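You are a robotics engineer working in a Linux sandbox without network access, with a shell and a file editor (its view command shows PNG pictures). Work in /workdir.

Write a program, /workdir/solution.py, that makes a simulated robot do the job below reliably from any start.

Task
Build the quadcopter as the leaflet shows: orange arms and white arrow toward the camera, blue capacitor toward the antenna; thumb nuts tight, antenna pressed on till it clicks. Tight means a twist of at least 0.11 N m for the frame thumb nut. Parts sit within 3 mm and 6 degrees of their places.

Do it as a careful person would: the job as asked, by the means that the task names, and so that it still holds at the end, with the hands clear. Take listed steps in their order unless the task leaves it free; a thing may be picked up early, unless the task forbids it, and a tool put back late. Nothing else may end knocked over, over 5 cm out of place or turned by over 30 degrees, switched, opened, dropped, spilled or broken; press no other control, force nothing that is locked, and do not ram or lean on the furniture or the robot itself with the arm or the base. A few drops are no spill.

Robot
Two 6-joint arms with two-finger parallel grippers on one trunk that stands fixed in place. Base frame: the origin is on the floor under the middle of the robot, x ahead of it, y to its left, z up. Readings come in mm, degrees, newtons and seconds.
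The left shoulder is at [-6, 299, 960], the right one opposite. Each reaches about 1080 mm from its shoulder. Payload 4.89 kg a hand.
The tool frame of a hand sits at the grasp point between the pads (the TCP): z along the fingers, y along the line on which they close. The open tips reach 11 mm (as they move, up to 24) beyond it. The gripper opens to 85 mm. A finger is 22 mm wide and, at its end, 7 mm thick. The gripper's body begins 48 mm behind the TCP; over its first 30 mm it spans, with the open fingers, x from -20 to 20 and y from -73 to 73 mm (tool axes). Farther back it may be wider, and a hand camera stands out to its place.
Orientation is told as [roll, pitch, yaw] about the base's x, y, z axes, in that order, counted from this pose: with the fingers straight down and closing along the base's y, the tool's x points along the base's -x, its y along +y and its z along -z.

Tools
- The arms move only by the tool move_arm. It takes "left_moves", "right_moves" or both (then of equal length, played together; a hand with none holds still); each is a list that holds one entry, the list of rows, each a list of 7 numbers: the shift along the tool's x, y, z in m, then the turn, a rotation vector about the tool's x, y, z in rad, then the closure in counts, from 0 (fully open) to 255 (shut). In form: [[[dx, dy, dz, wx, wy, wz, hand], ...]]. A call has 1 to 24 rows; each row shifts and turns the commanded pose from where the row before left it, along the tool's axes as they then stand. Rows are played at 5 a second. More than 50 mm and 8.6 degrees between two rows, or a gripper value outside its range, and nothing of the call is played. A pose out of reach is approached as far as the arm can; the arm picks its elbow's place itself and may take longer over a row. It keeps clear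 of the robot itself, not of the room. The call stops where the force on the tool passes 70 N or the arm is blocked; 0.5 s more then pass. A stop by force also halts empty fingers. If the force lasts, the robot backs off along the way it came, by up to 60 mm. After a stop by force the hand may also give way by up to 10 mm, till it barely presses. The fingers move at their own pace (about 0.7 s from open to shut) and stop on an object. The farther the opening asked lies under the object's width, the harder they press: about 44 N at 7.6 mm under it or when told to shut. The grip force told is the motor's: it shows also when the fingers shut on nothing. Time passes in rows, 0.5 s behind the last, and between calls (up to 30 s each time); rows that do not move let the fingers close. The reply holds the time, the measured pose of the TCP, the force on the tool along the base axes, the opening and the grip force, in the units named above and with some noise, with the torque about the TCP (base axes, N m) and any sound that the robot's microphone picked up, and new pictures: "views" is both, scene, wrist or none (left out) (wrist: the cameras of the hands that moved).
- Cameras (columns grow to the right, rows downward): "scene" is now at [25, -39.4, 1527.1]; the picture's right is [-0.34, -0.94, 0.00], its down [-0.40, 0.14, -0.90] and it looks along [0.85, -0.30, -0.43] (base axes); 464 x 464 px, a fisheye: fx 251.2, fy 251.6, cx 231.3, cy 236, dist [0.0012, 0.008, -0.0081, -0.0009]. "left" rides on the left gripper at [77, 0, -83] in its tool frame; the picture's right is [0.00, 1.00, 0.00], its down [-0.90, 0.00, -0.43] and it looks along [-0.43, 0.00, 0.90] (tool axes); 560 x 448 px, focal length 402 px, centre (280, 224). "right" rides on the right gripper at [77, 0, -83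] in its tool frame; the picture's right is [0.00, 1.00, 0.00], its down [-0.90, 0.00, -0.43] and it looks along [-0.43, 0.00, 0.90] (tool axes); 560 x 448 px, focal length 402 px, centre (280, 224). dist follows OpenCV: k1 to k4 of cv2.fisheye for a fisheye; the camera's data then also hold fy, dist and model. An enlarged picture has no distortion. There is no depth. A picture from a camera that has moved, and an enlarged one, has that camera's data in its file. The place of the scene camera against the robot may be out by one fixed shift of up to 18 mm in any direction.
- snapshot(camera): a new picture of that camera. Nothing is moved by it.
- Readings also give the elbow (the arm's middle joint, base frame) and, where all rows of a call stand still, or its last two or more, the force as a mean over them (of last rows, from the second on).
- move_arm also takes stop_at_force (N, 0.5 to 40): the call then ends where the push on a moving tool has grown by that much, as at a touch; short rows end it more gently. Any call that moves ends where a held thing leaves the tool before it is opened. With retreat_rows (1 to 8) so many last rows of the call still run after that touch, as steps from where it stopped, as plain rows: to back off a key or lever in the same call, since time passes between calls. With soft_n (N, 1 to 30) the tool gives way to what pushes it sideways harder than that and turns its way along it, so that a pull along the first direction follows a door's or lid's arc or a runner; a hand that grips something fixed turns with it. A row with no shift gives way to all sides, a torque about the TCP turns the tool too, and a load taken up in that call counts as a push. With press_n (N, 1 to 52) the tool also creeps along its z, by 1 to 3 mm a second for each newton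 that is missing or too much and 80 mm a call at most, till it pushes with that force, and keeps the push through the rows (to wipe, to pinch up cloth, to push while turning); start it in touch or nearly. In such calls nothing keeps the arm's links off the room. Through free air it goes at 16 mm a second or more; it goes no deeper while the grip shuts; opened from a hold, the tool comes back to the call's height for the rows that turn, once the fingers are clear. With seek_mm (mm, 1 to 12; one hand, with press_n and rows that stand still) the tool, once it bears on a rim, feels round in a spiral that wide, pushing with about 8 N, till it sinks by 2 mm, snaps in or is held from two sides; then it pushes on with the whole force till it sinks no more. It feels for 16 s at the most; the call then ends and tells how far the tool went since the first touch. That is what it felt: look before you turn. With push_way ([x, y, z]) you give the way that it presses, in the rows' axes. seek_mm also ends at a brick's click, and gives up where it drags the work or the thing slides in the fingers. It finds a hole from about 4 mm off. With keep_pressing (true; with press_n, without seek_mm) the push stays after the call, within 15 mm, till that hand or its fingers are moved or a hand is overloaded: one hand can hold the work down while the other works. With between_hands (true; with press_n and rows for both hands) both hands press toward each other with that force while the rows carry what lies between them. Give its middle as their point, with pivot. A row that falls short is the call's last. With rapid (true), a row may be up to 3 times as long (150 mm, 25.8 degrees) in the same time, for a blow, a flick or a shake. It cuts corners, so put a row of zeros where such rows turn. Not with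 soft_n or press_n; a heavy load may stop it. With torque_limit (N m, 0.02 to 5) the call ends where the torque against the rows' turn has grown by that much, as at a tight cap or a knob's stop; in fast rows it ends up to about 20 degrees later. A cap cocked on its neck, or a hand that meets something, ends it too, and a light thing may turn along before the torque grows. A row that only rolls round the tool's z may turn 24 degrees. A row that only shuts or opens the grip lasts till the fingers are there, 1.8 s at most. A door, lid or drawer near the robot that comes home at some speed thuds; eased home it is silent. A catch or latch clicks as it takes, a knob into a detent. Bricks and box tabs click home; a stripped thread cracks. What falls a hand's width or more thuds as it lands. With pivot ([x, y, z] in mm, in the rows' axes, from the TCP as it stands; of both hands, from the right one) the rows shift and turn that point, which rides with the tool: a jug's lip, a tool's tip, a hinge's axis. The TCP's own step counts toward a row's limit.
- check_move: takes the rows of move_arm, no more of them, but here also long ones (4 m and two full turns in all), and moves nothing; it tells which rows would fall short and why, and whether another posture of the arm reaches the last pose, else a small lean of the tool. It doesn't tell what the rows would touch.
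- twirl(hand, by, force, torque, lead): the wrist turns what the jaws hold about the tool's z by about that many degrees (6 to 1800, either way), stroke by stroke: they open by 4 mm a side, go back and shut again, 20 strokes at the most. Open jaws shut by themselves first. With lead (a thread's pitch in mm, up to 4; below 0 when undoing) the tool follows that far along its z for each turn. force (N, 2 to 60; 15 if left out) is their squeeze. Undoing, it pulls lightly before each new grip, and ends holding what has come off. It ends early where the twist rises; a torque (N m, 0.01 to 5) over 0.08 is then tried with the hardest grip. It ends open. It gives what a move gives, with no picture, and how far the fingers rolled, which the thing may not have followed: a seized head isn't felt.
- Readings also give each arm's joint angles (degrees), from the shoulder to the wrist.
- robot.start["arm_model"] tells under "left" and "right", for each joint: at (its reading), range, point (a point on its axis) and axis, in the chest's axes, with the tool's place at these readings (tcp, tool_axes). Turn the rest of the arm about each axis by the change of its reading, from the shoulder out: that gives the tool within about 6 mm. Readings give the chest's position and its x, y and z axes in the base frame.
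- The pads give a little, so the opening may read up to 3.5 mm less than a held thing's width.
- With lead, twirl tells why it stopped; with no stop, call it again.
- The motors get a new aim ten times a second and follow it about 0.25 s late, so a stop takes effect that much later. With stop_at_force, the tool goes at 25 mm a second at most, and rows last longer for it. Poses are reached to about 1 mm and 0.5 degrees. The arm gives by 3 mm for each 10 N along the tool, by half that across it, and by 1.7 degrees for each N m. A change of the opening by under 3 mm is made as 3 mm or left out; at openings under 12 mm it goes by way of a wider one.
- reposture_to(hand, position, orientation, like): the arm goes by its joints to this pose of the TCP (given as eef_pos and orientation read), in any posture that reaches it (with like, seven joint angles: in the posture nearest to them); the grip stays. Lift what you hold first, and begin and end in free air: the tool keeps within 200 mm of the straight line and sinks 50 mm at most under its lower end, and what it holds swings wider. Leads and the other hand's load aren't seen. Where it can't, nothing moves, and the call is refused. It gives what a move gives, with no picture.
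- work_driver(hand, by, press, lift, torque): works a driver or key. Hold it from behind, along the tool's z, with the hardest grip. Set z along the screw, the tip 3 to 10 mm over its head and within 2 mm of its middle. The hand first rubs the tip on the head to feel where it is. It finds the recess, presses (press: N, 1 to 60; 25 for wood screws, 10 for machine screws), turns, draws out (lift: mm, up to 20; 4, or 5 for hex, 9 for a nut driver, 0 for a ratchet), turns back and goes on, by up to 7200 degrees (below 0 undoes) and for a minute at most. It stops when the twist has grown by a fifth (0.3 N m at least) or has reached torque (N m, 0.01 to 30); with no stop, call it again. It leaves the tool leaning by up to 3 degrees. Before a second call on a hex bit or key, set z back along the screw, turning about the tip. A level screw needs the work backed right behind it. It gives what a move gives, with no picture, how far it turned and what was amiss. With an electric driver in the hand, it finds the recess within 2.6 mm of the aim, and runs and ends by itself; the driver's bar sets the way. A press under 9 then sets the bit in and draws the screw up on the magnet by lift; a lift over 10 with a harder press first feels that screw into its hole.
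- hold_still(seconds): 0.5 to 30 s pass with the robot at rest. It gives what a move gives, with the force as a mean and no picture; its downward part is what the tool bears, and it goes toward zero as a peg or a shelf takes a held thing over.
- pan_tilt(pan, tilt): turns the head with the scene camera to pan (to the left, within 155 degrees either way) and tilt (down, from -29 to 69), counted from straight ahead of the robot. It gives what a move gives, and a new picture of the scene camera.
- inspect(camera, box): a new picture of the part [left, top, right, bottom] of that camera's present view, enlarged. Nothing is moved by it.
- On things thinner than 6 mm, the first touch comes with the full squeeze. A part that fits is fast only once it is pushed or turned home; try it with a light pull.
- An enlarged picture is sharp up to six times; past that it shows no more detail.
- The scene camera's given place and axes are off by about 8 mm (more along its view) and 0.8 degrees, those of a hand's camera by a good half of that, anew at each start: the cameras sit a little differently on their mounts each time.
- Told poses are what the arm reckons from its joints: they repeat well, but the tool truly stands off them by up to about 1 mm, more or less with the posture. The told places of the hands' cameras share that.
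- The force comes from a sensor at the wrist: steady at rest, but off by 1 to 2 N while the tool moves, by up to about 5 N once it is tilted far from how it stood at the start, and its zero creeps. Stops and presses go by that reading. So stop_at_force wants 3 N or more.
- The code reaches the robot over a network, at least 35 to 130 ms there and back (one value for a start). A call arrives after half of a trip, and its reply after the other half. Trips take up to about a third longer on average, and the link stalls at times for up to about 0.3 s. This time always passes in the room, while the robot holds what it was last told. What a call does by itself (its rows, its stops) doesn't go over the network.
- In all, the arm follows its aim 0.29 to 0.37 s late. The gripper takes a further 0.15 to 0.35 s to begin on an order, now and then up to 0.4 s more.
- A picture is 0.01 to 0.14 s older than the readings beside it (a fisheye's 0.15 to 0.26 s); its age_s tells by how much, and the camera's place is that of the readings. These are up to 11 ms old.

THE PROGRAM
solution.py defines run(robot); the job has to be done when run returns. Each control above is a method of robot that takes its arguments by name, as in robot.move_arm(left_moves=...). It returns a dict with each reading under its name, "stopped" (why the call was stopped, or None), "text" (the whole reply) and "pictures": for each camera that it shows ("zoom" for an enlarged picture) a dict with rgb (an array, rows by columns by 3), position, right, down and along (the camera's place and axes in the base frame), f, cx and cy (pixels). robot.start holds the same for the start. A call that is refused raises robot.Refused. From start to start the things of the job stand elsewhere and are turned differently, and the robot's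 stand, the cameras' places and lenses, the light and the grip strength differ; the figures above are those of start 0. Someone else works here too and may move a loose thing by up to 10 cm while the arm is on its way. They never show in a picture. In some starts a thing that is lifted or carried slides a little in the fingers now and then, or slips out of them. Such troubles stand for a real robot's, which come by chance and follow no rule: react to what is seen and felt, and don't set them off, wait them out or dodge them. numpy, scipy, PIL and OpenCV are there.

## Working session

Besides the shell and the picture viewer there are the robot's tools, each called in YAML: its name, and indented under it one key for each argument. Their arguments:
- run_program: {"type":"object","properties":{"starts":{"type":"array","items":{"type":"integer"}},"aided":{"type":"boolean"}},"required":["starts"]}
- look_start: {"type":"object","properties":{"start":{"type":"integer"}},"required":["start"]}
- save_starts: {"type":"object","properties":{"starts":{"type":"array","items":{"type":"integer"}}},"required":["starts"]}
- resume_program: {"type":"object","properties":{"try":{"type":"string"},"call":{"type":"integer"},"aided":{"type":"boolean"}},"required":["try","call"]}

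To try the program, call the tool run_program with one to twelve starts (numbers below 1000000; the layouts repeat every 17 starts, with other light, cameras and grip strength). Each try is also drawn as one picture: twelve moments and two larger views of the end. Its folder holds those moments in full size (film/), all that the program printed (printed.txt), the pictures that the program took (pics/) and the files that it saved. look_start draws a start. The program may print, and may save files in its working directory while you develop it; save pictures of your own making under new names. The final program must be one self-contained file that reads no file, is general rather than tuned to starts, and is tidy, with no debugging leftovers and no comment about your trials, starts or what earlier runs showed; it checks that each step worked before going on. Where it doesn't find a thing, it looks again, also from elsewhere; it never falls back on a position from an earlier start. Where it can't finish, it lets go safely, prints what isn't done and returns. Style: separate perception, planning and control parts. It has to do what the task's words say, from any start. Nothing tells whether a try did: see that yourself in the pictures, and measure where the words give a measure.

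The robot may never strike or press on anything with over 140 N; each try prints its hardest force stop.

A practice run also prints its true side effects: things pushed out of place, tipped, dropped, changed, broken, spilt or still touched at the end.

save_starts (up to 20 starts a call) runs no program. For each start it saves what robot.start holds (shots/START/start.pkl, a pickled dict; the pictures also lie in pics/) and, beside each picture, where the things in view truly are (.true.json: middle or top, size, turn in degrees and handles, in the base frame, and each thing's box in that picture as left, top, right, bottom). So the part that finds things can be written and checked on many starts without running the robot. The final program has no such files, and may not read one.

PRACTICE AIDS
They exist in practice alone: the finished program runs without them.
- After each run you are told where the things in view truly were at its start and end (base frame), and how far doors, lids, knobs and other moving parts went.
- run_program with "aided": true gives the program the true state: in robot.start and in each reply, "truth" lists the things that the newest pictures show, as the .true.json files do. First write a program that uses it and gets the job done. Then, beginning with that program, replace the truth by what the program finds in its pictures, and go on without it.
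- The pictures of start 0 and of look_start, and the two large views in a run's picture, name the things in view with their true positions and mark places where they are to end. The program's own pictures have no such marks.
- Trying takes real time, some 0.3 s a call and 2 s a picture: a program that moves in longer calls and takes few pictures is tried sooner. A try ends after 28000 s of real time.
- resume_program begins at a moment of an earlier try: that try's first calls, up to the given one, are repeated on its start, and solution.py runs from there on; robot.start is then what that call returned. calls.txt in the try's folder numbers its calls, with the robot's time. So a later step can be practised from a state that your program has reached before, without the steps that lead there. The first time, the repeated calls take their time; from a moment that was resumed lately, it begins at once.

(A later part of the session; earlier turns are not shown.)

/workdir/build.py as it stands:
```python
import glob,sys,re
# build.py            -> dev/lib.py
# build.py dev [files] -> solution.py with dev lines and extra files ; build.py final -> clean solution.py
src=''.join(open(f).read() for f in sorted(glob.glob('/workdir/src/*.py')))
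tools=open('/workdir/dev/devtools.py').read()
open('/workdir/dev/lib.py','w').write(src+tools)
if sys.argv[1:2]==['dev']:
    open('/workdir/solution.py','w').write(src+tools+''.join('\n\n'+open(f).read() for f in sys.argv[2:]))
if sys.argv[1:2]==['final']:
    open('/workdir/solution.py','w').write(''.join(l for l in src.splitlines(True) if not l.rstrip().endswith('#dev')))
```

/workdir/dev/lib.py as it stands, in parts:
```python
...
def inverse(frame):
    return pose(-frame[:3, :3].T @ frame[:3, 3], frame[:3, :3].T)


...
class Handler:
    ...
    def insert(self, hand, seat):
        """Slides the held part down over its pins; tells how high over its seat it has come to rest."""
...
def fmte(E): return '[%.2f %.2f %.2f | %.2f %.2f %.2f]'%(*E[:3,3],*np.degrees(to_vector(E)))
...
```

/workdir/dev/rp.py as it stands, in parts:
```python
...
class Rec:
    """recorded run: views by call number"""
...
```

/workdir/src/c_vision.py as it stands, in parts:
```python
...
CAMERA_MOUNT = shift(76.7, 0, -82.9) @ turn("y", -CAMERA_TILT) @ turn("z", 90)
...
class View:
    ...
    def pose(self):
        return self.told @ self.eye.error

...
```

```bash
cd /workdir && cat src/h_looking.py src/i_handling.py src/j_job.py
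```

```text
SWEEP = {"left": [(730, 210), (940, 210), (940, 10), (730, 10)],
         "right": [(730, -220), (940, -220), (940, -440), (730, -440), (730, -660), (940, -660)]}
SWEEP_YAWS = (0, 50, -50)
CALIBRATION_VIEWS = [(230, 0, 25), (220, 25, 20), (200, 60, 25), (200, 105, 20), (350, 20, 5), (300, -25, 40),
                     (185, -60, 25), (200, -105, 20)]     # span, yaw, tilt


class Scout:
    """Takes the hands' cameras to where they see what is needed."""

    def __init__(self, arms):
        self.arms, self.bench = arms, arms.bench
        self.yaws = itertools.cycle(SWEEP_YAWS)

    def aim_camera(self, hand, target, span, yaw, tilt):
        """Tells whether the hand could get to such a view of the target."""
        tool = viewpoint(hand.kinematics, self.arms.relief(), np.asarray(target, float), span, yaw, tilt)
        if tool is not None:
            self.arms.travel(hand, tool)
        return tool is not None

    def sweep(self):
        """Views of the whole bench, each time from another direction."""
        yaw, views = next(self.yaws), []
        for hand in self.arms.hands:
            hand.set_opening(FULLY_OPEN)
            for spot in SWEEP[hand.side]:
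                if any(self.aim_camera(hand, (*spot, TABLE_Z), 410, angle, 10) for angle in (yaw, 0)):
                    views.append(hand.wide_view())
        return views

    def survey(self):
        """Maps the bench and calibrates both cameras."""
        views = self.sweep()
        for hand in self.arms.hands:
            hand.eye.gains = colour_gains([view.raw for view in views if view.eye is hand.eye])
        self.bench.map_out(views)
        self.bench.review(views, (*MOTOR_ARMS, BOTTOM_PLATE))
        plates, motor_arms = self.bench.of_kind(BOTTOM_PLATE), self.bench.of_kind(*MOTOR_ARMS)
        if not plates or not motor_arms:
            raise Trouble("the bottom plate and the motor arms are not all in sight")
        middle = np.mean([part.centre for part in motor_arms], axis=0) - (40, 0, 0)
        self.calibrate(self.arms.right, plates[0])
        self.calibrate(self.arms.left, min(motor_arms, key=lambda part: np.linalg.norm(part.centre - middle)))
        self.bench.map_out(views)
        self.bench.review(views)
        return True

    def calibrate(self, hand, part):
        """Learns how the camera sits on its mount, by looking at a part from all round."""
        hand.eye.error, views, support = np.eye(4), [], 0.0
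        for span, yaw, tilt in CALIBRATION_VIEWS:
            if self.aim_camera(hand, part.centre, span, yaw, tilt):
                views.append(hand.close_view(part.vertices(), 30))
                support = self.bench.calibrate(part, views)
        show("cal", views, [part])  #dev
        if len(views) < 5 or support < 0.65:
            raise Trouble(f"the {hand.side} camera could not be calibrated")

    def look_around(self, hand, spot):
        """Looks at a place from high up, and at the whole bench if a part is still missing."""
        hand.set_opening(FULLY_OPEN)
        if self.aim_camera(hand, (*spot[:2], TABLE_Z), 300, 0, 10):
            self.bench.review([hand.wide_view()])
        if self.bench.missing():
            self.bench.review(self.sweep())

    def find(self, kind):
        """Makes sure that a loose part of this kind is known."""
        for _ in SWEEP_YAWS:
            if not self.bench.of_kind(kind):
                self.bench.review(self.sweep())
        if not self.bench.of_kind(kind):
            raise Impasse(f"no {kind.name} is to be seen")

    def examine(self, hand, part, grip):
        """Measures a part and its neighbours from over the grip; tells whether the part was there."""
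        bench, expected = self.bench, part.pose
        self.arms.travel(hand, raised(part.pose @ grip.tool, LIFT), aside=50)
        hand.set_opening(FULLY_OPEN)
        wide = hand.wide_view()
        bench.review([wide])
        if part not in bench.loose:
            if bench.missing()[part.kind]:
                self.look_around(hand, part.centre)
            return False
        views = [hand.close_view(part.vertices(), 40)]
        self.arms.travel(hand, raised(part.pose @ grip.tool, 55))
        views.append(hand.close_view(part.vertices(), 30))
        for other in bench.loose:
            if other is not part and np.linalg.norm(other.centre - part.centre) < other.kind.radius + 50:
                fit = bench.measure(other, [wide, views[-1]])
                other.pose = fit.pose if fit.support > GOOD_FIT and fit.length > 40 else other.pose
        fit = bench.identify(part, views)
        log("examined", part.kind.name, fmt(fit.pose), fit.support, fit.length)  #dev
        show("take", views, [part.at(fit.pose)], bench.bodies(but=[part]))  #dev
        if fit.support < FAIR_FIT:
            bench.loose.remove(part)
            raise Trouble(f"the {part.kind.name} does not look as it should")
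        part.pose = part.kind.turned_like(fit.pose, expected)
        return True

    def inspect_drone(self):
        """The fitted parts that two views from opposite sides do not show in their places."""
        hand, views = self.arms.right, []
        hand.set_opening(FULLY_OPEN)
        for yaw in (70, -70):
            if self.aim_camera(hand, self.bench.drone().centre, 300, yaw, 30):
                views.append(hand.wide_view())
                self.bench.measure_drone(views[-1])
        return self.bench.out_of_place(views)


NUDGES = (0, 0, 1, -1, 2, -2)   # along the tool's x, the way in which a single view is least sure
THREAD_PITCH = 0.7
NUT_START = 5.2                 # a nut that stops no higher than this over its seat has met the thread
TIGHT, TIGHT_ENOUGH = 0.19, 0.14    # N m
GIVE = 0.3                      # mm for each newton that the arm pushes with


class Handler:
    """Picks parts up, sets them down and fits them."""

    def __init__(self, arms, scout):
        self.arms, self.scout, self.bench = arms, scout, arms.bench

    def take(self, transfer):
        """Picks the part up, if it lies as the plan needs it; tells whether it did."""
        hand, grip, part = transfer.hand, transfer.grip, transfer.part
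        part.pose = transfer.start
        if not self.scout.examine(hand, part, grip):
            return False
        tool, relief = part.pose @ grip.tool, Relief(self.bench.bodies(but=[part]))
        if np.isinf(tool_costs(hand.kinematics, relief, tool[None], grip.width, transfer.play)[0]):
            return False
        if np.linalg.norm((tool - hand.aim)[:2, 3]) > 2 or angle_between(tool, hand.aim) > 3:
            self.arms.travel(hand, raised(tool, 55))
        hand.set_opening(grip.width + 2 * transfer.play)
        touched = hand.feel(tool, 5, 4)
        log(" down", touched, fmte(inverse(tool) @ hand.pose), hand.force)  #dev
        if distance(hand.pose, tool) > 2.5:
            raise Trouble(f"the fingers met something beside the {part.kind.name}")
        hand.set_opening(0)
        log(" shut", hand.opening, fmte(inverse(tool) @ hand.pose), hand.force)  #dev
        if not hand.grips(grip.width):
            hand.set_opening(max(hand.opening, grip.width) + 2 * RELEASE_PLAY)
            raise Trouble(f"the fingers did not close on the {part.kind.name}")
        hand.load = Load(part, grip, inverse(hand.pose) @ part.pose)
        hand.load.in_hand[1, 3] = inverse(grip.tool)[1, 3]
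        self.bench.loose.remove(part)
        self.bench.held.append(part)
        hand.move([raised(hand.aim, 30)], 15)
        self.measure_load(hand, hand.close_view())
        return True

    def measure_load(self, hand, view):
        hand.check_load()
        self.bench.measure_held(hand.load.part, view)
        hand.note_load()

    def let_go(self, hand):
        """Opens the fingers and lifts them off."""
        load, hand.load = hand.load, None
        load.part.pose = hand.pose @ load.in_hand
        self.bench.held.remove(load.part)
        self.bench.loose.append(load.part)
        hand.set_opening(load.grip.width + 2 * RELEASE_PLAY)
        hand.move([raised(hand.aim, 45)], 12)

    def lower_and_let_go(self, hand, tool):
        touched = hand.feel(raised(tool, 3), 4, 3) or hand.feel(raised(tool, -5), 1, 3)
        log(" set", touched, fmte(inverse(tool) @ hand.pose), hand.force)  #dev
        self.let_go(hand)

    def set_down(self, hand, goal):
        """Sets the held part down at the goal, once a look has shown that the place is still free."""
        part = hand.load.part
        self.arms.travel(hand, raised(hand.load.tool_for(goal), 40))
        view = hand.wide_view()
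        self.measure_load(hand, view)
        self.bench.review([view])
        points = place(goal, part.kind.rough_skin)
        if Relief(self.bench.loose).height(points, 3).max() > TABLE_Z + 1:
            raise Trouble(f"something lies where the {part.kind.name} was to go")
        hand.move([raised(hand.load.tool_for(goal), hand.aim[2, 3] - hand.load.tool_for(goal)[2, 3])])
        self.lower_and_let_go(hand, hand.load.tool_for(goal))

    def empty(self, hand):
        """Sets down what the hand still holds, and forgets a part that it has lost."""
        load = hand.load
        if load:
            hand.wait()
        if load and hand.opening < 2:
            hand.load = None
            self.bench.held.remove(load.part)
        elif load:
            load.grip = Grip(load.grip.tool, hand.opening, 0, False)
            goal = Planner(self.bench, load.part).resting_place(hand, load.grip)
            if goal is None:
                raise Impasse(f"there is no room to set the {load.part.kind.name} down")
            self.arms.travel(hand, raised(goal @ load.grip.tool, 25))
            self.lower_and_let_go(hand, goal @ load.grip.tool)

    def insert(self, hand, seat):
        """Slides the held part down over its pins; tells how high over its seat it has come to rest."""
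        bench, load = self.bench, hand.load
        kind = load.part.kind

        def tool_at(level):
            return raised(load.tool_for(levelled(bench.site) @ seat), level)

        above = max(kind.slide + 4, STUD_TOP + 8 - seat[2, 3]) + 25
        self.arms.travel(hand, tool_at(above), aside=65)
        view = hand.close_view(place(bench.site, BOTTOM_PLATE.vertices))
        bench.measure_drone(view)
        self.measure_load(hand, view)
        self.arms.travel(hand, tool_at(above))
        if hand.feel(tool_at(kind.slide + 6), 5, 5):
            raise Trouble(f"the {kind.name} met something on the way to its pins")
        height = kind.slide
        for attempt, nudge in enumerate(NUDGES):
            hand.move([tool_at(height + 3)])
            view = hand.close_view(place(bench.site @ seat, kind.vertices), 50)
            if attempt:
                bench.measure_drone(view)
                self.measure_load(hand, view)
            bench.measure_together(load.part, view)
            hand.note_load()
            sideways = nudge * unit(hand.pose[:3, 0] * (1, 1, 0))
            hand.line_up(shift(*sideways) @ tool_at(height + 1.5), load.in_hand[:3, 3])
            for level, stride in ((height - 3, 1), (2.5, 3), (-5, 1)):
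                touched = level < height and hand.feel(shift(*sideways) @ tool_at(level), stride, 5 + attempt)
                if touched:
                    break
            height = hand.pose[2, 3] - tool_at(0)[2, 3]
            log(" insert", kind.name, attempt, touched, "at", height, fmte(inverse(bench.site @ seat) @ hand.pose @ load.in_hand), hand.force)  #dev
            if height < (NUT_START if kind is NUT else 2.2):
                return height
        if height < kind.slide - 3:
            return height
        raise Trouble(f"the {kind.name} does not go onto its pins")

    def regrip(self, hand, level, roll):
        """Lets go of a nut, rolls back, and grips it again with the TCP at this height."""
        rows = [hand.row(shift(z=-1.5))]
        hand.aim_fingers(25)
        hand.play(rows + [hand.row(STILL)] + hand.rows_rolling_to(roll) + [hand.row(STILL)])
        idle_twist = hand.twist
        rows = [hand.row(shift(z=hand.pose[2, 3] - level)), hand.row(STILL)]
        hand.aim_fingers(0)
        hand.play(rows + [hand.row(STILL)])
        hand.aim = hand.pose
        hand.check_load()
        return idle_twist

    def screw_down(self, hand, seat, height):
        """Runs the held nut down its stud stroke by stroke, then tightens it in small steps. The hand presses
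        down while it turns, so that the drone does not turn along."""
        level = TABLE_Z + seat[2, 3] + 4 + fingertip(hand.opening)
        turned, stops = 0.0, 0
        for _ in range(14):
            start = hand.roll
            stopped = hand.play([hand.row(shift(z=2.2))] + hand.rows_rolling_to(165), torque_limit=0.09)
            turned, stops = turned + hand.roll - start, stops + 1 if stopped else 0
            log("  stroke", round(turned), (stopped or "")[:70], hand.pose[2, 3] - level, hand.force, hand.twist, hand.opening)  #dev
            if stops and turned > 1800 or stops > 1:
                break
            self.regrip(hand, level + max(height - turned / 360 * THREAD_PITCH, 0), -165)
        for _ in range(3):
            idle_twist, twists = self.regrip(hand, level, min(hand.roll, 0)), [0.0]
            hand.play([hand.row(shift(z=3.5)), hand.row(STILL)])
            while np.mean(twists[-2:]) < TIGHT and len(twists) < 20:
                hand.play([hand.row(turn("z", 3))] * 2)
                twists.append(hand.twist - idle_twist)
            log("  tighten", np.round(twists, 2), idle_twist, hand.pose[2, 3] - level, hand.force, hand.opening)  #dev
            hand.play([hand.row(shift(z=-2))])
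            hand.aim = hand.pose
            if np.mean(sorted(twists)[-3:]) >= TIGHT_ENOUGH:
                return
        self.let_go(hand)
        raise Impasse("a thumb nut does not come tight")

    def press_home(self, hand):
        """Presses the held antenna straight down, a little harder each time; tells whether it has clicked."""
        idle, clicked = hand.force[2], False
        while not clicked and hand.force[2] - idle < 32 and distance(hand.aim, hand.pose) < 14:
            hand.follow([raised(hand.aim, -1.5)], 0.8, pause=1)
            clicked = bool(hand.heard)
            log("  press", hand.heard, hand.pose[2, 3], hand.force)  #dev
        hand.follow([raised(hand.aim, max(hand.force[2] - idle, 0) * GIVE)], 2)
        return clicked

    def fit(self, hand, seat):
        """Fits the held part, lets go of it and checks that it is in its place."""
        part = hand.load.part
        height, fast = self.insert(hand, seat), True
        if part.kind is NUT:
            self.screw_down(hand, seat, height)
        elif part.kind is ANTENNA:
            fast = self.press_home(hand)
        self.let_go(hand)
        view = hand.close_view(np.vstack([place(self.bench.site @ seat, part.kind.vertices),
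                                          place(self.bench.site, at_height(STUDS, 0))]), 50)
        if not self.bench.is_seated(part, seat, view) and part.kind not in (NUT, ANTENNA) or not fast:
            log("NOT SEATED")  #dev
            raise Trouble(f"the {part.kind.name} has not gone home")
        self.bench.add_to_drone(part, seat)


# ======================================================================================================
# The job
# ======================================================================================================

ATTEMPTS = 14


class Job:
    """Takes the leaflet's steps in their order, and tries again where one goes wrong."""

    def __init__(self, robot):
        self.refused = robot.Refused
        self.bench = Bench()
        self.arms = Arms(robot, self.bench)
        self.scout = Scout(self.arms)
        self.handler = Handler(self.arms, self.scout)
        self.transfer = None
        DEV['job'] = self  #dev

    def build(self):
        self.persist(self.scout.survey)
        self.persist(self.place_bottom_plate)
        for kind, seat in LEAFLET_STEPS:
            log("=== step", len(self.bench.fitted), kind.name); dump(self, len(self.bench.fitted))  #dev
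            self.persist(self.advance, kind, seat)
        self.persist(self.inspect)

    def persist(self, step, *arguments):
        """Repeats a step till it tells that it is done, and puts things straight after each trouble."""
        troubled = False
        for _ in range(ATTEMPTS):
            try:
                if troubled:
                    self.recover()
                    troubled = False
                if step(*arguments):
                    return
            except (Trouble, self.refused) as trouble:
                print(f"Trying again: {trouble}.")
                log("TROUBLE", trouble)  #dev
                troubled = True
        raise Impasse("too many tries")

    def recover(self):
        """Empties the hand that was at work, and looks at how things lie where it stands."""
        if self.transfer:
            hand = self.transfer.hand
            spot = hand.pose[:3, 3]
            self.transfer.part.setbacks += 1
            self.handler.empty(hand)
            self.arms.travel(hand, hand.pose)
            self.scout.look_around(hand, spot)

    def carry_out(self, transfer):
        """Tells whether the transfer has fitted its part."""
        self.transfer, site = transfer, self.bench.site
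        log("plan", transfer.part.kind.name, transfer.hand.side, transfer.final, transfer.cost, fmt(transfer.start), fmt(transfer.goal), "grip", fmte(inverse(FINGERS_DOWN) @ transfer.grip.tool), transfer.play)  #dev
        if not self.handler.take(transfer):
            return False
        if transfer.final:
            self.handler.fit(transfer.hand, inverse(site) @ transfer.goal)
        else:
            self.handler.set_down(transfer.hand, transfer.goal)
        return transfer.final

    def place_bottom_plate(self):
        """Brings the bottom plate to where the drone has room, unless it lies there already."""
        bench, hand = self.bench, self.arms.right
        self.scout.find(BOTTOM_PLATE)
        plate = bench.of_kind(BOTTOM_PLATE)[-1]
        for bench.site in building_sites(bench, plate, hand.kinematics)[:20]:
            if np.allclose(bench.site, plate.pose):
                bench.add_to_drone(plate, np.eye(4))
                return True
            transfer = (clearing(bench, self.arms.hands, on_site(bench))
                        or Planner(bench, plate).direct(hand, bench.site, BOTTOM_PLATE.grips))
            if transfer:
                return self.carry_out(transfer)
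        raise Impasse("the bottom plate cannot be brought to a free place")

    def advance(self, kind, seat):
        """Makes one transfer toward a step of the leaflet; tells whether the step is done."""
        self.scout.find(kind)
        transfer = next_transfer(self.bench, self.arms.right, self.arms.left, kind, seat)
        if transfer is None:
            self.bench.loose = [part for part in self.bench.loose if part.kind is not kind]
            raise Trouble(f"there is no way to grip the {kind.name}")
        return self.carry_out(transfer)

    def inspect(self):
        for part in self.scout.inspect_drone():
            print(f"Not seen in its place: {part.kind.name}.")
        return True

    def withdraw(self):
        """Sets down what is still held and takes both hands away."""
        for hand, _ in itertools.product(self.arms.hands, range(3)):
            try:
                self.handler.empty(hand)
                self.arms.park(hand, self.arms.relief())
            except (Trouble, Impasse, self.refused) as trouble:
                print(f"While withdrawing: {trouble}.")


def run(robot):
    robot = Spy(robot)  #dev
    job = Job(robot)
    try:
        job.build()
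        print("The quadcopter is built.")
    except Impasse as impasse:
        steps = [BOTTOM_PLATE] + [kind for kind, _ in LEAFLET_STEPS]
        print(f"Stopped: {impasse}. Not fitted:", ", ".join(kind.name for kind in steps[len(job.bench.fitted):]))
    job.withdraw()
```

```bash
cd /workdir && cat dev/devtools.py dev/rp.py dev/t23.py dev/x6.py dev/m.py dev/draw.py
```

```text
# ---------------- development tools ----------------
import time as _time, pickle as _pickle
DEV={'n':0,'save':True,'t0':_time.time(),'robot':None}
def fmt(T): return '(%.2f %.2f %.2f y%.2f l%.2f)'%(*T[:3,3],heading(T),lean(T))
def fmte(E): return '[%.2f %.2f %.2f | %.2f %.2f %.2f]'%(*E[:3,3],*np.degrees(to_vector(E)))
def log(*a):
    r=DEV['robot']; t=' '.join(['#%d'%(r.n if r else 0),*[('%.2f'%x if isinstance(x,(float,np.floating)) else str(x)) for x in a]])
    if DEV.get('file'): DEV['file'].write(t+'\n'); DEV['file'].flush()
    elif not DEV.get('quiet'): print(t,flush=True)
def overlay(view,bodies,others=(),scale=1,reach=1.0,hand=False,gamma=0.75):
    im=(255*(np.clip(view.rgb,0,255)/255)**gamma).astype(np.uint8)
    im=cv2.resize(im,None,fx=scale,fy=scale,interpolation=cv2.INTER_CUBIC)
    P=lambda p:tuple(int(round(x)) for x in ((p+0.5)*scale-0.5)*16)
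    for b in bodies:
        c=expected_contour(view,b,[o for o in list(bodies)+list(others) if o is not b],spacing=4)
        if not len(c.points): continue
        t,f,cl=find_edges(view,b.pose,c,reach); m,_,_,ps=edge_terms(view,b.pose,c,t)
        for p,ff,mm,s in zip(view.project(place(b.pose,c.points)),f,m,ps):
            col=(255,0,255) if not ff else ((0,255,0) if abs(mm)<2.5*np.hypot(.12,.4*s) else (255,255,0))
            cv2.circle(im,P(p),14,col,-1,cv2.LINE_AA,4)
    if hand:
        for pc in view.hand.pieces:
            h=cv2.convexHull(np.clip(view.project(place(view.hand.pose,pc.vertices))*scale,-2e4,2e4).astype(np.int32)); cv2.polylines(im,[h],True,(0,255,255),1)
    return im
def show(tag,views,bodies,others=(),hand=False):
    if not DEV['save']: return
    r=DEV['robot']
    desc=lambda b:(getattr(b.shape,'name',None) or ('drone',[(q.kind.name,q.seat) for q in DEV['job'].bench.fitted]),b.pose)
    _pickle.dump(dict(tag=tag,n=r.n,views=[(v.call,v.told,v.eye.error,v.eye.gains,v.hand.pose,v.opening) for v in views],bodies=[desc(b) for b in bodies],others=[desc(b) for b in others]),r.g); r.g.flush()
    for i,v in enumerate(views):
        cv2.imwrite('o%04d_%s%d.jpg'%(r.n if r else 0,tag,i),overlay(v,bodies,others,hand=hand)[::-1,::-1,::-1])
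class Spy:
    def __init__(s,robot):
        s.r=robot; s.start=robot.start; s.Refused=robot.Refused; s.n=0; DEV['robot']=s; s.f=open('replies.pkl','wb'); s.truth={}; s.g=open('shows.pkl','wb'); s.keep('start',{},robot.start); DEV['file']=open('log.txt','w')
    def keep(s,name,kw,r):
        r=dict(r); r['pictures']={k:{**p,'rgb':cv2.imencode('.png',p['rgb'])[1]} for k,p in (r.get('pictures') or {}).items()}
        _pickle.dump((name,kw,r),s.f); s.f.flush()
    def __getattr__(s,name):
        def call(**kw):
            r=getattr(s.r,name)(**kw); s.n+=1; s.keep(name,kw,r); s.truth=r.get('truth') or s.truth; return r
        return call
NAMES={'bottom plate':BOTTOM_PLATE,'orange motor arm':ORANGE_ARM,'teal motor arm':TEAL_ARM,'standoff':STANDOFF,'clamp plate':CLAMP_PLATE,'speed controller board':SPEED_CONTROLLER,'flight controller board':FLIGHT_CONTROLLER,'nose camera':NOSE_CAMERA,'top plate':TOP_PLATE,'frame thumb nut':NUT,'tail antenna':ANTENNA}
KN={k.name:k for k in [*NAMES.values(),ARM_TRAY,PLATE_TRAY,LEAFLET]}
def state(job):
    b=job.bench
    return dict(loose=[(q.kind.name,q.pose) for q in b.loose],fitted=[(q.kind.name,q.seat) for q in b.fitted],site=b.site,outline=b.outline,fixtures=[(q.shape.name,q.pose) for q in b.fixtures],
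        call=DEV['robot'].n,hands=[(h.closure,h.eye.error,h.eye.gains) for h in job.arms.hands])
def dump(job,tag): _pickle.dump(state(job),open('state_%s.pkl'%tag,'wb'))
def restore(job,d):
    b=job.bench; b.site=d['site']; b.outline=d['outline']; b.loose=[Part(KN[n],T) for n,T in d['loose']]; b.fixtures=[Body(KN[n],T) for n,T in d['fixtures']]
    for n,S in d['fitted']:
        p=Part(KN[n],S); b.loose.append(p); b.add_to_drone(p,S)
    for h,(c,e,g) in zip(job.arms.hands,d['hands']): h.closure,h.eye.error,h.eye.gains=c,e,g
def truth_of(part):
    c=[t for t in DEV['robot'].truth if NAMES.get(t['name']) is part.kind]
    if not c: return 'no truth'
    t=min(c,key=lambda t:np.linalg.norm(np.array(t['centre'])-part.centre)); p=360/len(part.kind.turns)
    return 'err %s yaw %.0f lean %.0f/%.0f'%((part.centre-t['centre']).round(1),0 if part.kind.round else (heading(part.pose)-t['yaw']+p/2)%p-p/2,lean(part.pose),t['tilt'])
from draw import *
import sys,lib
class Fake:
    class Refused(Exception): pass
    def __init__(s,start): s.start=start; s.n=0
class Rec:
    """recorded run: views by call number"""
    def __init__(s,run,upto=10**9):
        s.dir=glob.glob('/workdir/runs/%s'%run)[0]; f=open(s.dir+'/replies.pkl','rb'); s.R=[]
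        while len(s.R)<=upto:
            try: s.R.append(pickle.load(f))
            except Exception: break
        s.robot=Fake(s.R[0][2]); s.job=Job(s.robot); s.b=s.job.bench; s.H={h.side:h for h in s.job.arms.hands}; s.meta={}; s.truths={}
        for n,(name,kw,r) in enumerate(s.R):
            if 'left_eef_pos' in r: last=r
            if name in('snapshot','inspect'): s.meta[n]=(kw['camera'],name,last)
            for t in r.get('truth') or []: s.truths.setdefault((t['name'],tuple(t['centre'])),t)
    def view(s,n):
        side,name,last=s.meta[n]; h=s.H[side]; h.read(last); p=dict(s.R[n][2]['pictures']['zoom' if name=='inspect' else side]); p['rgb']=cv2.imdecode(p['rgb'],1); s.robot.n=n
        v=h.view_from(p); v.side=side; v.kind=name; return v
    def views(s,a,b,side=None,kind=None): return [s.view(n) for n,m in s.meta.items() if a<=n<=b and side in(None,m[0]) and kind in(None,m[1])]
    def gains(s):
        vs=s.views(0,24)
        for h in s.H.values(): h.eye.gains=colour_gains([v.raw for v in vs if v.eye is h.eye])
        return vs
    def state(s,tag): restore(s.job,pickle.load(open(s.dir+'/state_%s.pkl'%tag,'rb')))
    def true(s,kind,near):
        c=[t for t in s.truths.values() if NAMES.get(t['name']) is kind]
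        return min(c,key=lambda t:np.linalg.norm(np.array(t['centre'])-near)) if c else None
from rp import *
for run in sys.argv[1:]:
    r=Rec(run,57); vs=r.gains(); b=r.b; DEV['quiet']=True; b.map_out(vs); b.review(vs,(*MOTOR_ARMS,BOTTOM_PLATE)); DEV['quiet']=False
    arms=b.of_kind(*MOTOR_ARMS); middle=np.mean([p.centre for p in arms],axis=0)-(40,0,0)
    for side,part in (('right',b.of_kind(BOTTOM_PLATE)[0]),('left',min(arms,key=lambda p:np.linalg.norm(p.centre-middle)))):
        V=r.views(25,57,side,'inspect')
        for k in range(len(V)): b.calibrate(part,V[:k+1])
        if V: tile([overlay(v,[part],b.bodies(but=[part])) for v in V],'/tmp/%s_%s.png'%(run,side),4); print(DEV['swell'],r.true(part.kind,part.centre),part.centre)
def run(robot):
    robot=Spy(robot); job=Job(robot); b=job.bench; t0=_time.process_time()
    job.persist(job.scout.survey); dump(job,'survey'); log('missing',[(k.name,n) for k,n in b.missing().items()],'cpu',_time.process_time()-t0)
    print('missing',[(k.name,n) for k,n in b.missing().items()],len(b.loose))
    for part in sorted(b.loose,key=lambda p:-p.centre[1]):
        if part not in b.loose: continue
        hand=job.arms.left if part.centre[1]>-100 and part.kind is not BOTTOM_PLATE else job.arms.right
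        st=Planner(b,part).taking(hand,part.pose,part.kind.grips); tot=st.costs[0]+[g.cost for g in st.grips]; k=tot.argmin()
        if not np.isfinite(tot[k]): log('NO GRIP',part.kind.name,fmt(part.pose)); continue
        before=part.pose=st.poses[0,k]
        try: ok=job.scout.examine(hand,part,st.grips[k])
        except Trouble as e: ok=str(e)
        log('RESULT',part.kind.name,ok,tot[k],fmte(inverse(before)@part.pose),truth_of(part))
    dump(job,'end')
import sys,glob,cv2,numpy as np
# m.py run cols scale patterns...
d=glob.glob('/workdir/runs/%s*'%sys.argv[1])[0]; cols=int(sys.argv[2]); sc=float(sys.argv[3])
fs=[f for p in sys.argv[4:] for f in sorted(glob.glob(d+'/'+p))]
ims=[]
for f in fs:
    i=cv2.imread(f)
    if f.endswith('png') and 'scene' not in f and 'film' not in f: i=i[::-1,::-1].copy()
    i=cv2.resize(i,None,fx=sc,fy=sc,interpolation=cv2.INTER_AREA); cv2.putText(i,f.split('/')[-1][:-4],(3,14),0,0.5,(0,255,255),1); ims.append(i)
h=max(i.shape[0] for i in ims); w=max(i.shape[1] for i in ims); cols=min(cols,len(ims))
W=np.zeros((h*((len(ims)+cols-1)//cols),w*cols,3),np.uint8)
for k,i in enumerate(ims): W[k//cols*h:k//cols*h+i.shape[0],k%cols*w:k%cols*w+i.shape[1]]=i
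cv2.imwrite('/workdir/pics/a.png',W); print(len(ims),W.shape)
import numpy as np,cv2,pickle,glob,time,json
from lib import *
DEV['save']=False
def tile(ims,out,cols=3,rot=True):
    ims=[i[::-1,::-1] if rot else i for i in ims]
    h=max(i.shape[0] for i in ims); w=max(i.shape[1] for i in ims); cols=min(cols,len(ims))
    W=np.zeros((h*((len(ims)+cols-1)//cols),w*cols,3),np.uint8)
    for k,i in enumerate(ims): W[k//cols*h:k//cols*h+i.shape[0],k%cols*w:k%cols*w+i.shape[1]]=i
    cv2.imwrite(out,W[...,::-1])
DOWN=FINGERS_DOWN
def toolpose(p,o): return pose(p,Rotation.from_euler('xyz',o,degrees=True).as_matrix())@DOWN
def replies(run,pics=True):
    f=open(glob.glob('/workdir/runs/%s*/replies.pkl'%run)[0],'rb'); out=[]
    while True:
        try: n,kw,r=pickle.load(f)
        except Exception: return out
        if pics:
            for p in r['pictures'].values(): p['rgb']=cv2.imdecode(p['rgb'],1)
        out.append((n,kw,r))
```

```bash
cd /workdir && ls runs | tail -30; ls shots | head -30; python3 build.py; python3 - <<'E'
import sys; sys.path.insert(0,'dev')
from rp import *
for run in ['018_start1','018_start6','018_start7','018_start9']:
    r=Rec(run,0); st=r.R[0][2]
    for side in ('left','right'):
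        p=st['pictures'][side]; h=r.H[side]
        T=pose(p['position'],np.stack([p[k] for k in('right','down','along')],1))
        print(run,side,p['f'],p['cx'],p['cy'],fmte(inverse(h.pose@CAMERA_MOUNT)@T), [k for k in p if k!='rgb'])
E
```

```text
004_start3
004_start4
004_start5
004_start6
004_start7
004_start8
005_start10
005_start11
005_start12
005_start13
005_start14
005_start15
005_start16
005_start9
006_start0
007_start0
008_start0
009_start0
010_start0
011_start0
012_start0
013_start0
014_start0
015_start0
016_start0
017_start0
018_start1
018_start6
018_start7
018_start9
0
1
10
11
12
13
14
15
16
2
3
4
5
6
7
8
9
018_start1 left 401.5 280.0 224.0 [-1.00 0.08 -0.63 | -0.02 -0.01 -0.06] ['position', 'right', 'down', 'along', 'f', 'cx', 'cy', 'age_s']
018_start1 right 401.5 280.0 224.0 [-0.20 -0.63 -0.08 | -0.00 -0.09 -0.00] ['position', 'right', 'down', 'along', 'f', 'cx', 'cy', 'age_s']
018_start6 left 401.5 280.0 224.0 [0.00 -0.55 -0.93 | -0.01 -0.04 0.04] ['position', 'right', 'down', 'along', 'f', 'cx', 'cy', 'age_s']
018_start6 right 401.5 280.0 224.0 [0.94 -0.73 -0.20 | -0.06 -0.07 0.04] ['position', 'right', 'down', 'along', 'f', 'cx', 'cy', 'age_s']
018_start7 left 401.5 280.0 224.0 [-0.60 0.03 -0.54 | 0.07 0.02 -0.06] ['position', 'right', 'down', 'along', 'f', 'cx', 'cy', 'age_s']
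018_start7 right 401.5 280.0 224.0 [-0.40 -0.46 1.66 | 0.09 0.01 -0.06] ['position', 'right', 'down', 'along', 'f', 'cx', 'cy', 'age_s']
018_start9 left 401.5 280.0 224.0 [0.50 0.26 -0.32 | 0.03 0.03 -0.04] ['position', 'right', 'down', 'along', 'f', 'cx', 'cy', 'age_s']
018_start9 right 401.5 280.0 224.0 [-0.20 0.36 0.17 | 0.08 0.03 -0.02] ['position', 'right', 'down', 'along', 'f', 'cx', 'cy', 'age_s']
```

```bash
cd /workdir && time python3 dev/t23.py 018_start1 018_start6 018_start7 018_start9 2>&1 | cut -c1-220
```

```text
#0    calibrate 1 0.00 (923.00 -282.97 739.99 y168.46 l0.01) 0.93 [-0.13 0.60 -8.01 | -0.25 0.24 0.11]
#0    calibrate 2 1.46 (919.82 -281.05 740.00 y168.53 l0.02) 0.93 [1.58 -2.33 -9.38 | -0.26 0.29 0.04]
#0    calibrate 3 0.68 (920.30 -281.17 740.00 y169.66 l0.05) 0.92 [-0.50 -1.61 -9.16 | -0.21 0.76 -0.98]
#0    calibrate 4 0.00 (920.07 -280.98 739.81 y169.06 l0.04) 0.90 [0.79 -1.34 -9.23 | -0.10 0.50 -0.46]
#0    calibrate 5 0.70 (920.11 -281.09 739.82 y169.25 l0.15) 0.89 [0.90 -2.62 -9.06 | -0.39 0.46 -0.67]
#0    calibrate 6 0.87 (920.12 -281.09 740.03 y169.17 l0.12) 0.90 [0.91 -2.54 -9.24 | -0.39 0.45 -0.57]
#0    calibrate 7 0.00 (920.04 -281.09 740.14 y169.01 l0.12) 0.91 [1.13 -2.59 -9.35 | -0.40 0.41 -0.42]
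#0    calibrate 8 0.00 (920.00 -281.10 739.98 y168.99 l0.13) 0.91 [1.12 -2.63 -9.22 | -0.39 0.41 -0.40]
[0.13595301] {'name': 'bottom plate', 'centre': [928.0, -282.0, 767.0], 'size': [171.0, 58.0, 55.0], 'yaw': 169.0, 'tilt': 0, 'foot_top_z': [740.0, 795.0]} [ 927.29522812 -282.46033073  767.49109132]
#0    calibrate 1 0.00 (887.27 36.40 753.98 y-87.18 l1.00) 0.97 [0.00 0.53 -3.40 | 0.34 -0.24 -0.15]
#0    calibrate 2 1.63 (888.64 41.27 753.94 y-87.08 l0.57) 0.96 [2.15 2.35 -2.48 | 0.50 0.40 -0.03]
#0    calibrate 3 0.62 (887.58 41.06 754.41 y-86.14 l0.36) 0.91 [0.60 1.29 -3.17 | 0.25 0.75 -0.72]
#0    calibrate 4 0.00 (887.56 40.83 754.34 y-86.25 l0.42) 0.90 [1.40 0.19 -3.11 | 0.02 0.53 -0.66]
#0    calibrate 5 0.69 (887.52 40.87 754.44 y-86.17 l0.36) 0.91 [0.75 0.11 -3.16 | -0.01 0.69 -0.70]
#0    calibrate 6 0.00 (888.28 40.91 755.93 y-87.16 l0.15) 0.91 [1.31 0.99 -4.51 | 0.10 0.51 0.40]
#0    calibrate 7 0.71 (888.52 40.90 755.87 y-87.34 l0.13) 0.89 [1.05 0.90 -4.13 | 0.08 0.56 0.55]
#0    calibrate 8 0.66 (888.58 40.92 755.98 y-87.51 l0.20) 0.87 [1.13 0.79 -3.97 | 0.07 0.55 0.75]
[-0.2893217] {'name': 'teal motor arm', 'centre': [891.0, -8.0, 769.0], 'size': [140.0, 28.0, 49.0], 'yaw': -87.0, 'tilt': 0, 'foot_top_z': [744.0, 793.0]} [890.75157942  -9.56995471 769.3217265 ]
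#0    calibrate 1 0.00 (800.86 -173.85 740.01 y106.48 l0.02) 0.80 [0.19 -0.35 2.81 | -0.27 -0.32 -0.16]
#0    calibrate 2 0.90 (803.16 -175.23 740.00 y106.53 l0.03) 0.78 [-1.36 1.33 3.77 | -0.37 -0.27 -0.22]
#0    calibrate 3 0.62 (802.67 -175.21 739.91 y107.38 l0.03) 0.80 [-2.64 0.99 3.80 | -0.36 0.10 -0.99]
#0    calibrate 4 0.66 (802.80 -175.31 739.98 y107.44 l0.05) 0.80 [-2.87 1.05 3.80 | -0.38 0.12 -1.01]
#0    calibrate 5 0.65 (802.81 -175.35 740.01 y106.79 l0.04) 0.80 [-1.52 1.34 3.68 | -0.29 -0.24 -0.44]
#0    calibrate 6 1.06 (802.70 -175.29 738.45 y106.87 l0.05) 0.81 [-1.66 0.22 5.10 | -0.41 -0.18 -0.51]
#0    calibrate 7 0.00 (802.76 -175.27 738.46 y106.83 l0.07) 0.83 [-1.87 0.26 5.10 | -0.41 -0.14 -0.44]
#0    calibrate 8 0.92 (802.78 -175.34 738.33 y106.81 l0.07) 0.84 [-1.83 0.18 5.22 | -0.42 -0.16 -0.42]
[0.23212802] {'name': 'bottom plate', 'centre': [806.0, -183.0, 767.0], 'size': [171.0, 58.0, 55.0], 'yaw': 107.0, 'tilt': 0, 'foot_top_z': [740.0, 795.0]} [ 804.93717458 -182.50414909  765.81923357]
#0    calibrate 1 0.00 (796.86 142.71 754.43 y-90.71 l0.75) 0.85 [0.13 0.57 -5.46 | -0.15 -0.27 -0.13]
#0    calibrate 2 2.94 (793.03 148.11 754.97 y-90.53 l0.01) 0.83 [3.03 -0.76 -6.85 | 0.34 0.32 0.01]
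#0    calibrate 3 0.00 (792.31 148.02 755.03 y-90.01 l0.03) 0.78 [3.44 -1.29 -7.38 | 0.27 0.22 -0.47]
#0    calibrate 4 0.66 (792.17 147.79 754.99 y-89.86 l0.02) 0.79 [3.56 -2.06 -7.39 | 0.10 0.15 -0.64]
#0    calibrate 5 0.92 (792.21 147.81 754.57 y-90.01 l0.21) 0.81 [4.40 -0.86 -7.36 | 0.43 -0.04 -0.56]
#0    calibrate 6 0.63 (792.06 147.82 755.10 y-89.86 l0.11) 0.83 [4.62 -0.46 -8.14 | 0.49 -0.09 -0.67]
#0    calibrate 7 0.68 (792.39 147.78 755.04 y-90.13 l0.14) 0.84 [4.36 -0.54 -7.74 | 0.46 -0.05 -0.43]
#0    calibrate 8 0.90 (792.40 147.70 754.90 y-90.10 l0.19) 0.85 [4.36 -0.56 -7.38 | 0.46 -0.06 -0.48]
[-0.33085167] {'name': 'teal motor arm', 'centre': [793.0, 97.0, 769.0], 'size': [140.0, 28.0, 49.0], 'yaw': -90.0, 'tilt': 0, 'foot_top_z': [744.0, 793.0]} [792.29454342  97.24259445 768.55226684]
#0    calibrate 1 0.00 (787.50 -188.78 739.98 y-151.63 l0.03) 0.89 [-0.06 1.61 -13.51 | 0.56 0.13 0.06]
#0    calibrate 2 2.01 (787.42 -193.01 739.99 y-151.72 l0.04) 0.87 [-3.93 1.33 -13.55 | 0.51 0.04 0.14]
#0    calibrate 3 0.00 (787.24 -193.35 739.82 y-150.82 l0.02) 0.88 [-5.67 0.31 -13.19 | 0.36 0.42 -0.71]
#0    calibrate 4 0.62 (787.12 -193.12 739.79 y-150.43 l0.21) 0.87 [-5.64 1.75 -13.11 | 0.68 0.50 -1.10]
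#0    calibrate 5 0.93 (787.03 -193.07 740.06 y-151.44 l0.11) 0.85 [-3.59 0.62 -13.49 | 0.44 -0.02 -0.18]
#0    calibrate 6 0.83 (787.17 -193.06 738.92 y-151.39 l0.13) 0.87 [-3.66 -0.33 -12.42 | 0.30 -0.02 -0.24]
#0    calibrate 7 0.00 (787.13 -193.01 738.98 y-151.42 l0.11) 0.89 [-3.66 -0.08 -12.54 | 0.34 -0.01 -0.20]
#0    calibrate 8 0.63 (787.14 -193.05 738.83 y-151.44 l0.07) 0.89 [-3.77 -0.10 -12.40 | 0.35 0.00 -0.17]
[0.14426596] {'name': 'bottom plate', 'centre': [794.0, -189.0, 767.0], 'size': [171.0, 58.0, 55.0], 'yaw': -152.0, 'tilt': 0, 'foot_top_z': [740.0, 795.0]} [ 793.68374789 -189.45394073  766.32603991]
#0    calibrate 1 0.00 (817.95 -259.24 740.00 y-29.12 l0.01) 0.90 [0.00 -0.24 0.28 | -0.33 0.03 0.01]
#0    calibrate 2 0.00 (818.27 -258.54 740.00 y-29.14 l0.02) 0.88 [0.73 0.09 0.70 | -0.33 0.03 0.03]
#0    calibrate 3 0.91 (818.35 -259.12 739.84 y-28.13 l0.05) 0.83 [-1.58 -0.19 0.92 | -0.34 0.44 -0.89]
#0    calibrate 4 0.00 (818.04 -259.03 739.63 y-28.71 l0.07) 0.84 [-0.32 -0.09 1.12 | -0.26 0.17 -0.36]
#0    calibrate 5 0.00 (818.03 -259.05 739.61 y-28.77 l0.07) 0.86 [-0.23 -0.22 1.15 | -0.29 0.15 -0.30]
#0    calibrate 6 0.00 (817.96 -259.04 739.08 y-28.71 l0.11) 0.85 [-0.36 -0.48 1.64 | -0.30 0.19 -0.32]
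#0    calibrate 7 0.69 (817.91 -259.24 738.92 y-28.82 l0.13) 0.86 [-0.09 -1.05 1.74 | -0.37 0.11 -0.22]
#0    calibrate 8 0.00 (817.93 -259.20 739.10 y-28.90 l0.13) 0.86 [-0.11 -0.83 1.57 | -0.35 0.12 -0.13]
[0.18387322] {'name': 'bottom plate', 'centre': [811.0, -256.0, 767.0], 'size': [171.0, 58.0, 55.0], 'yaw': -29.0, 'tilt': 0, 'foot_top_z': [740.0, 795.0]} [ 811.4743801  -255.6085389   766.61565651]
real	2m3.357s
user	2m2.090s
sys	0m0.693s
```

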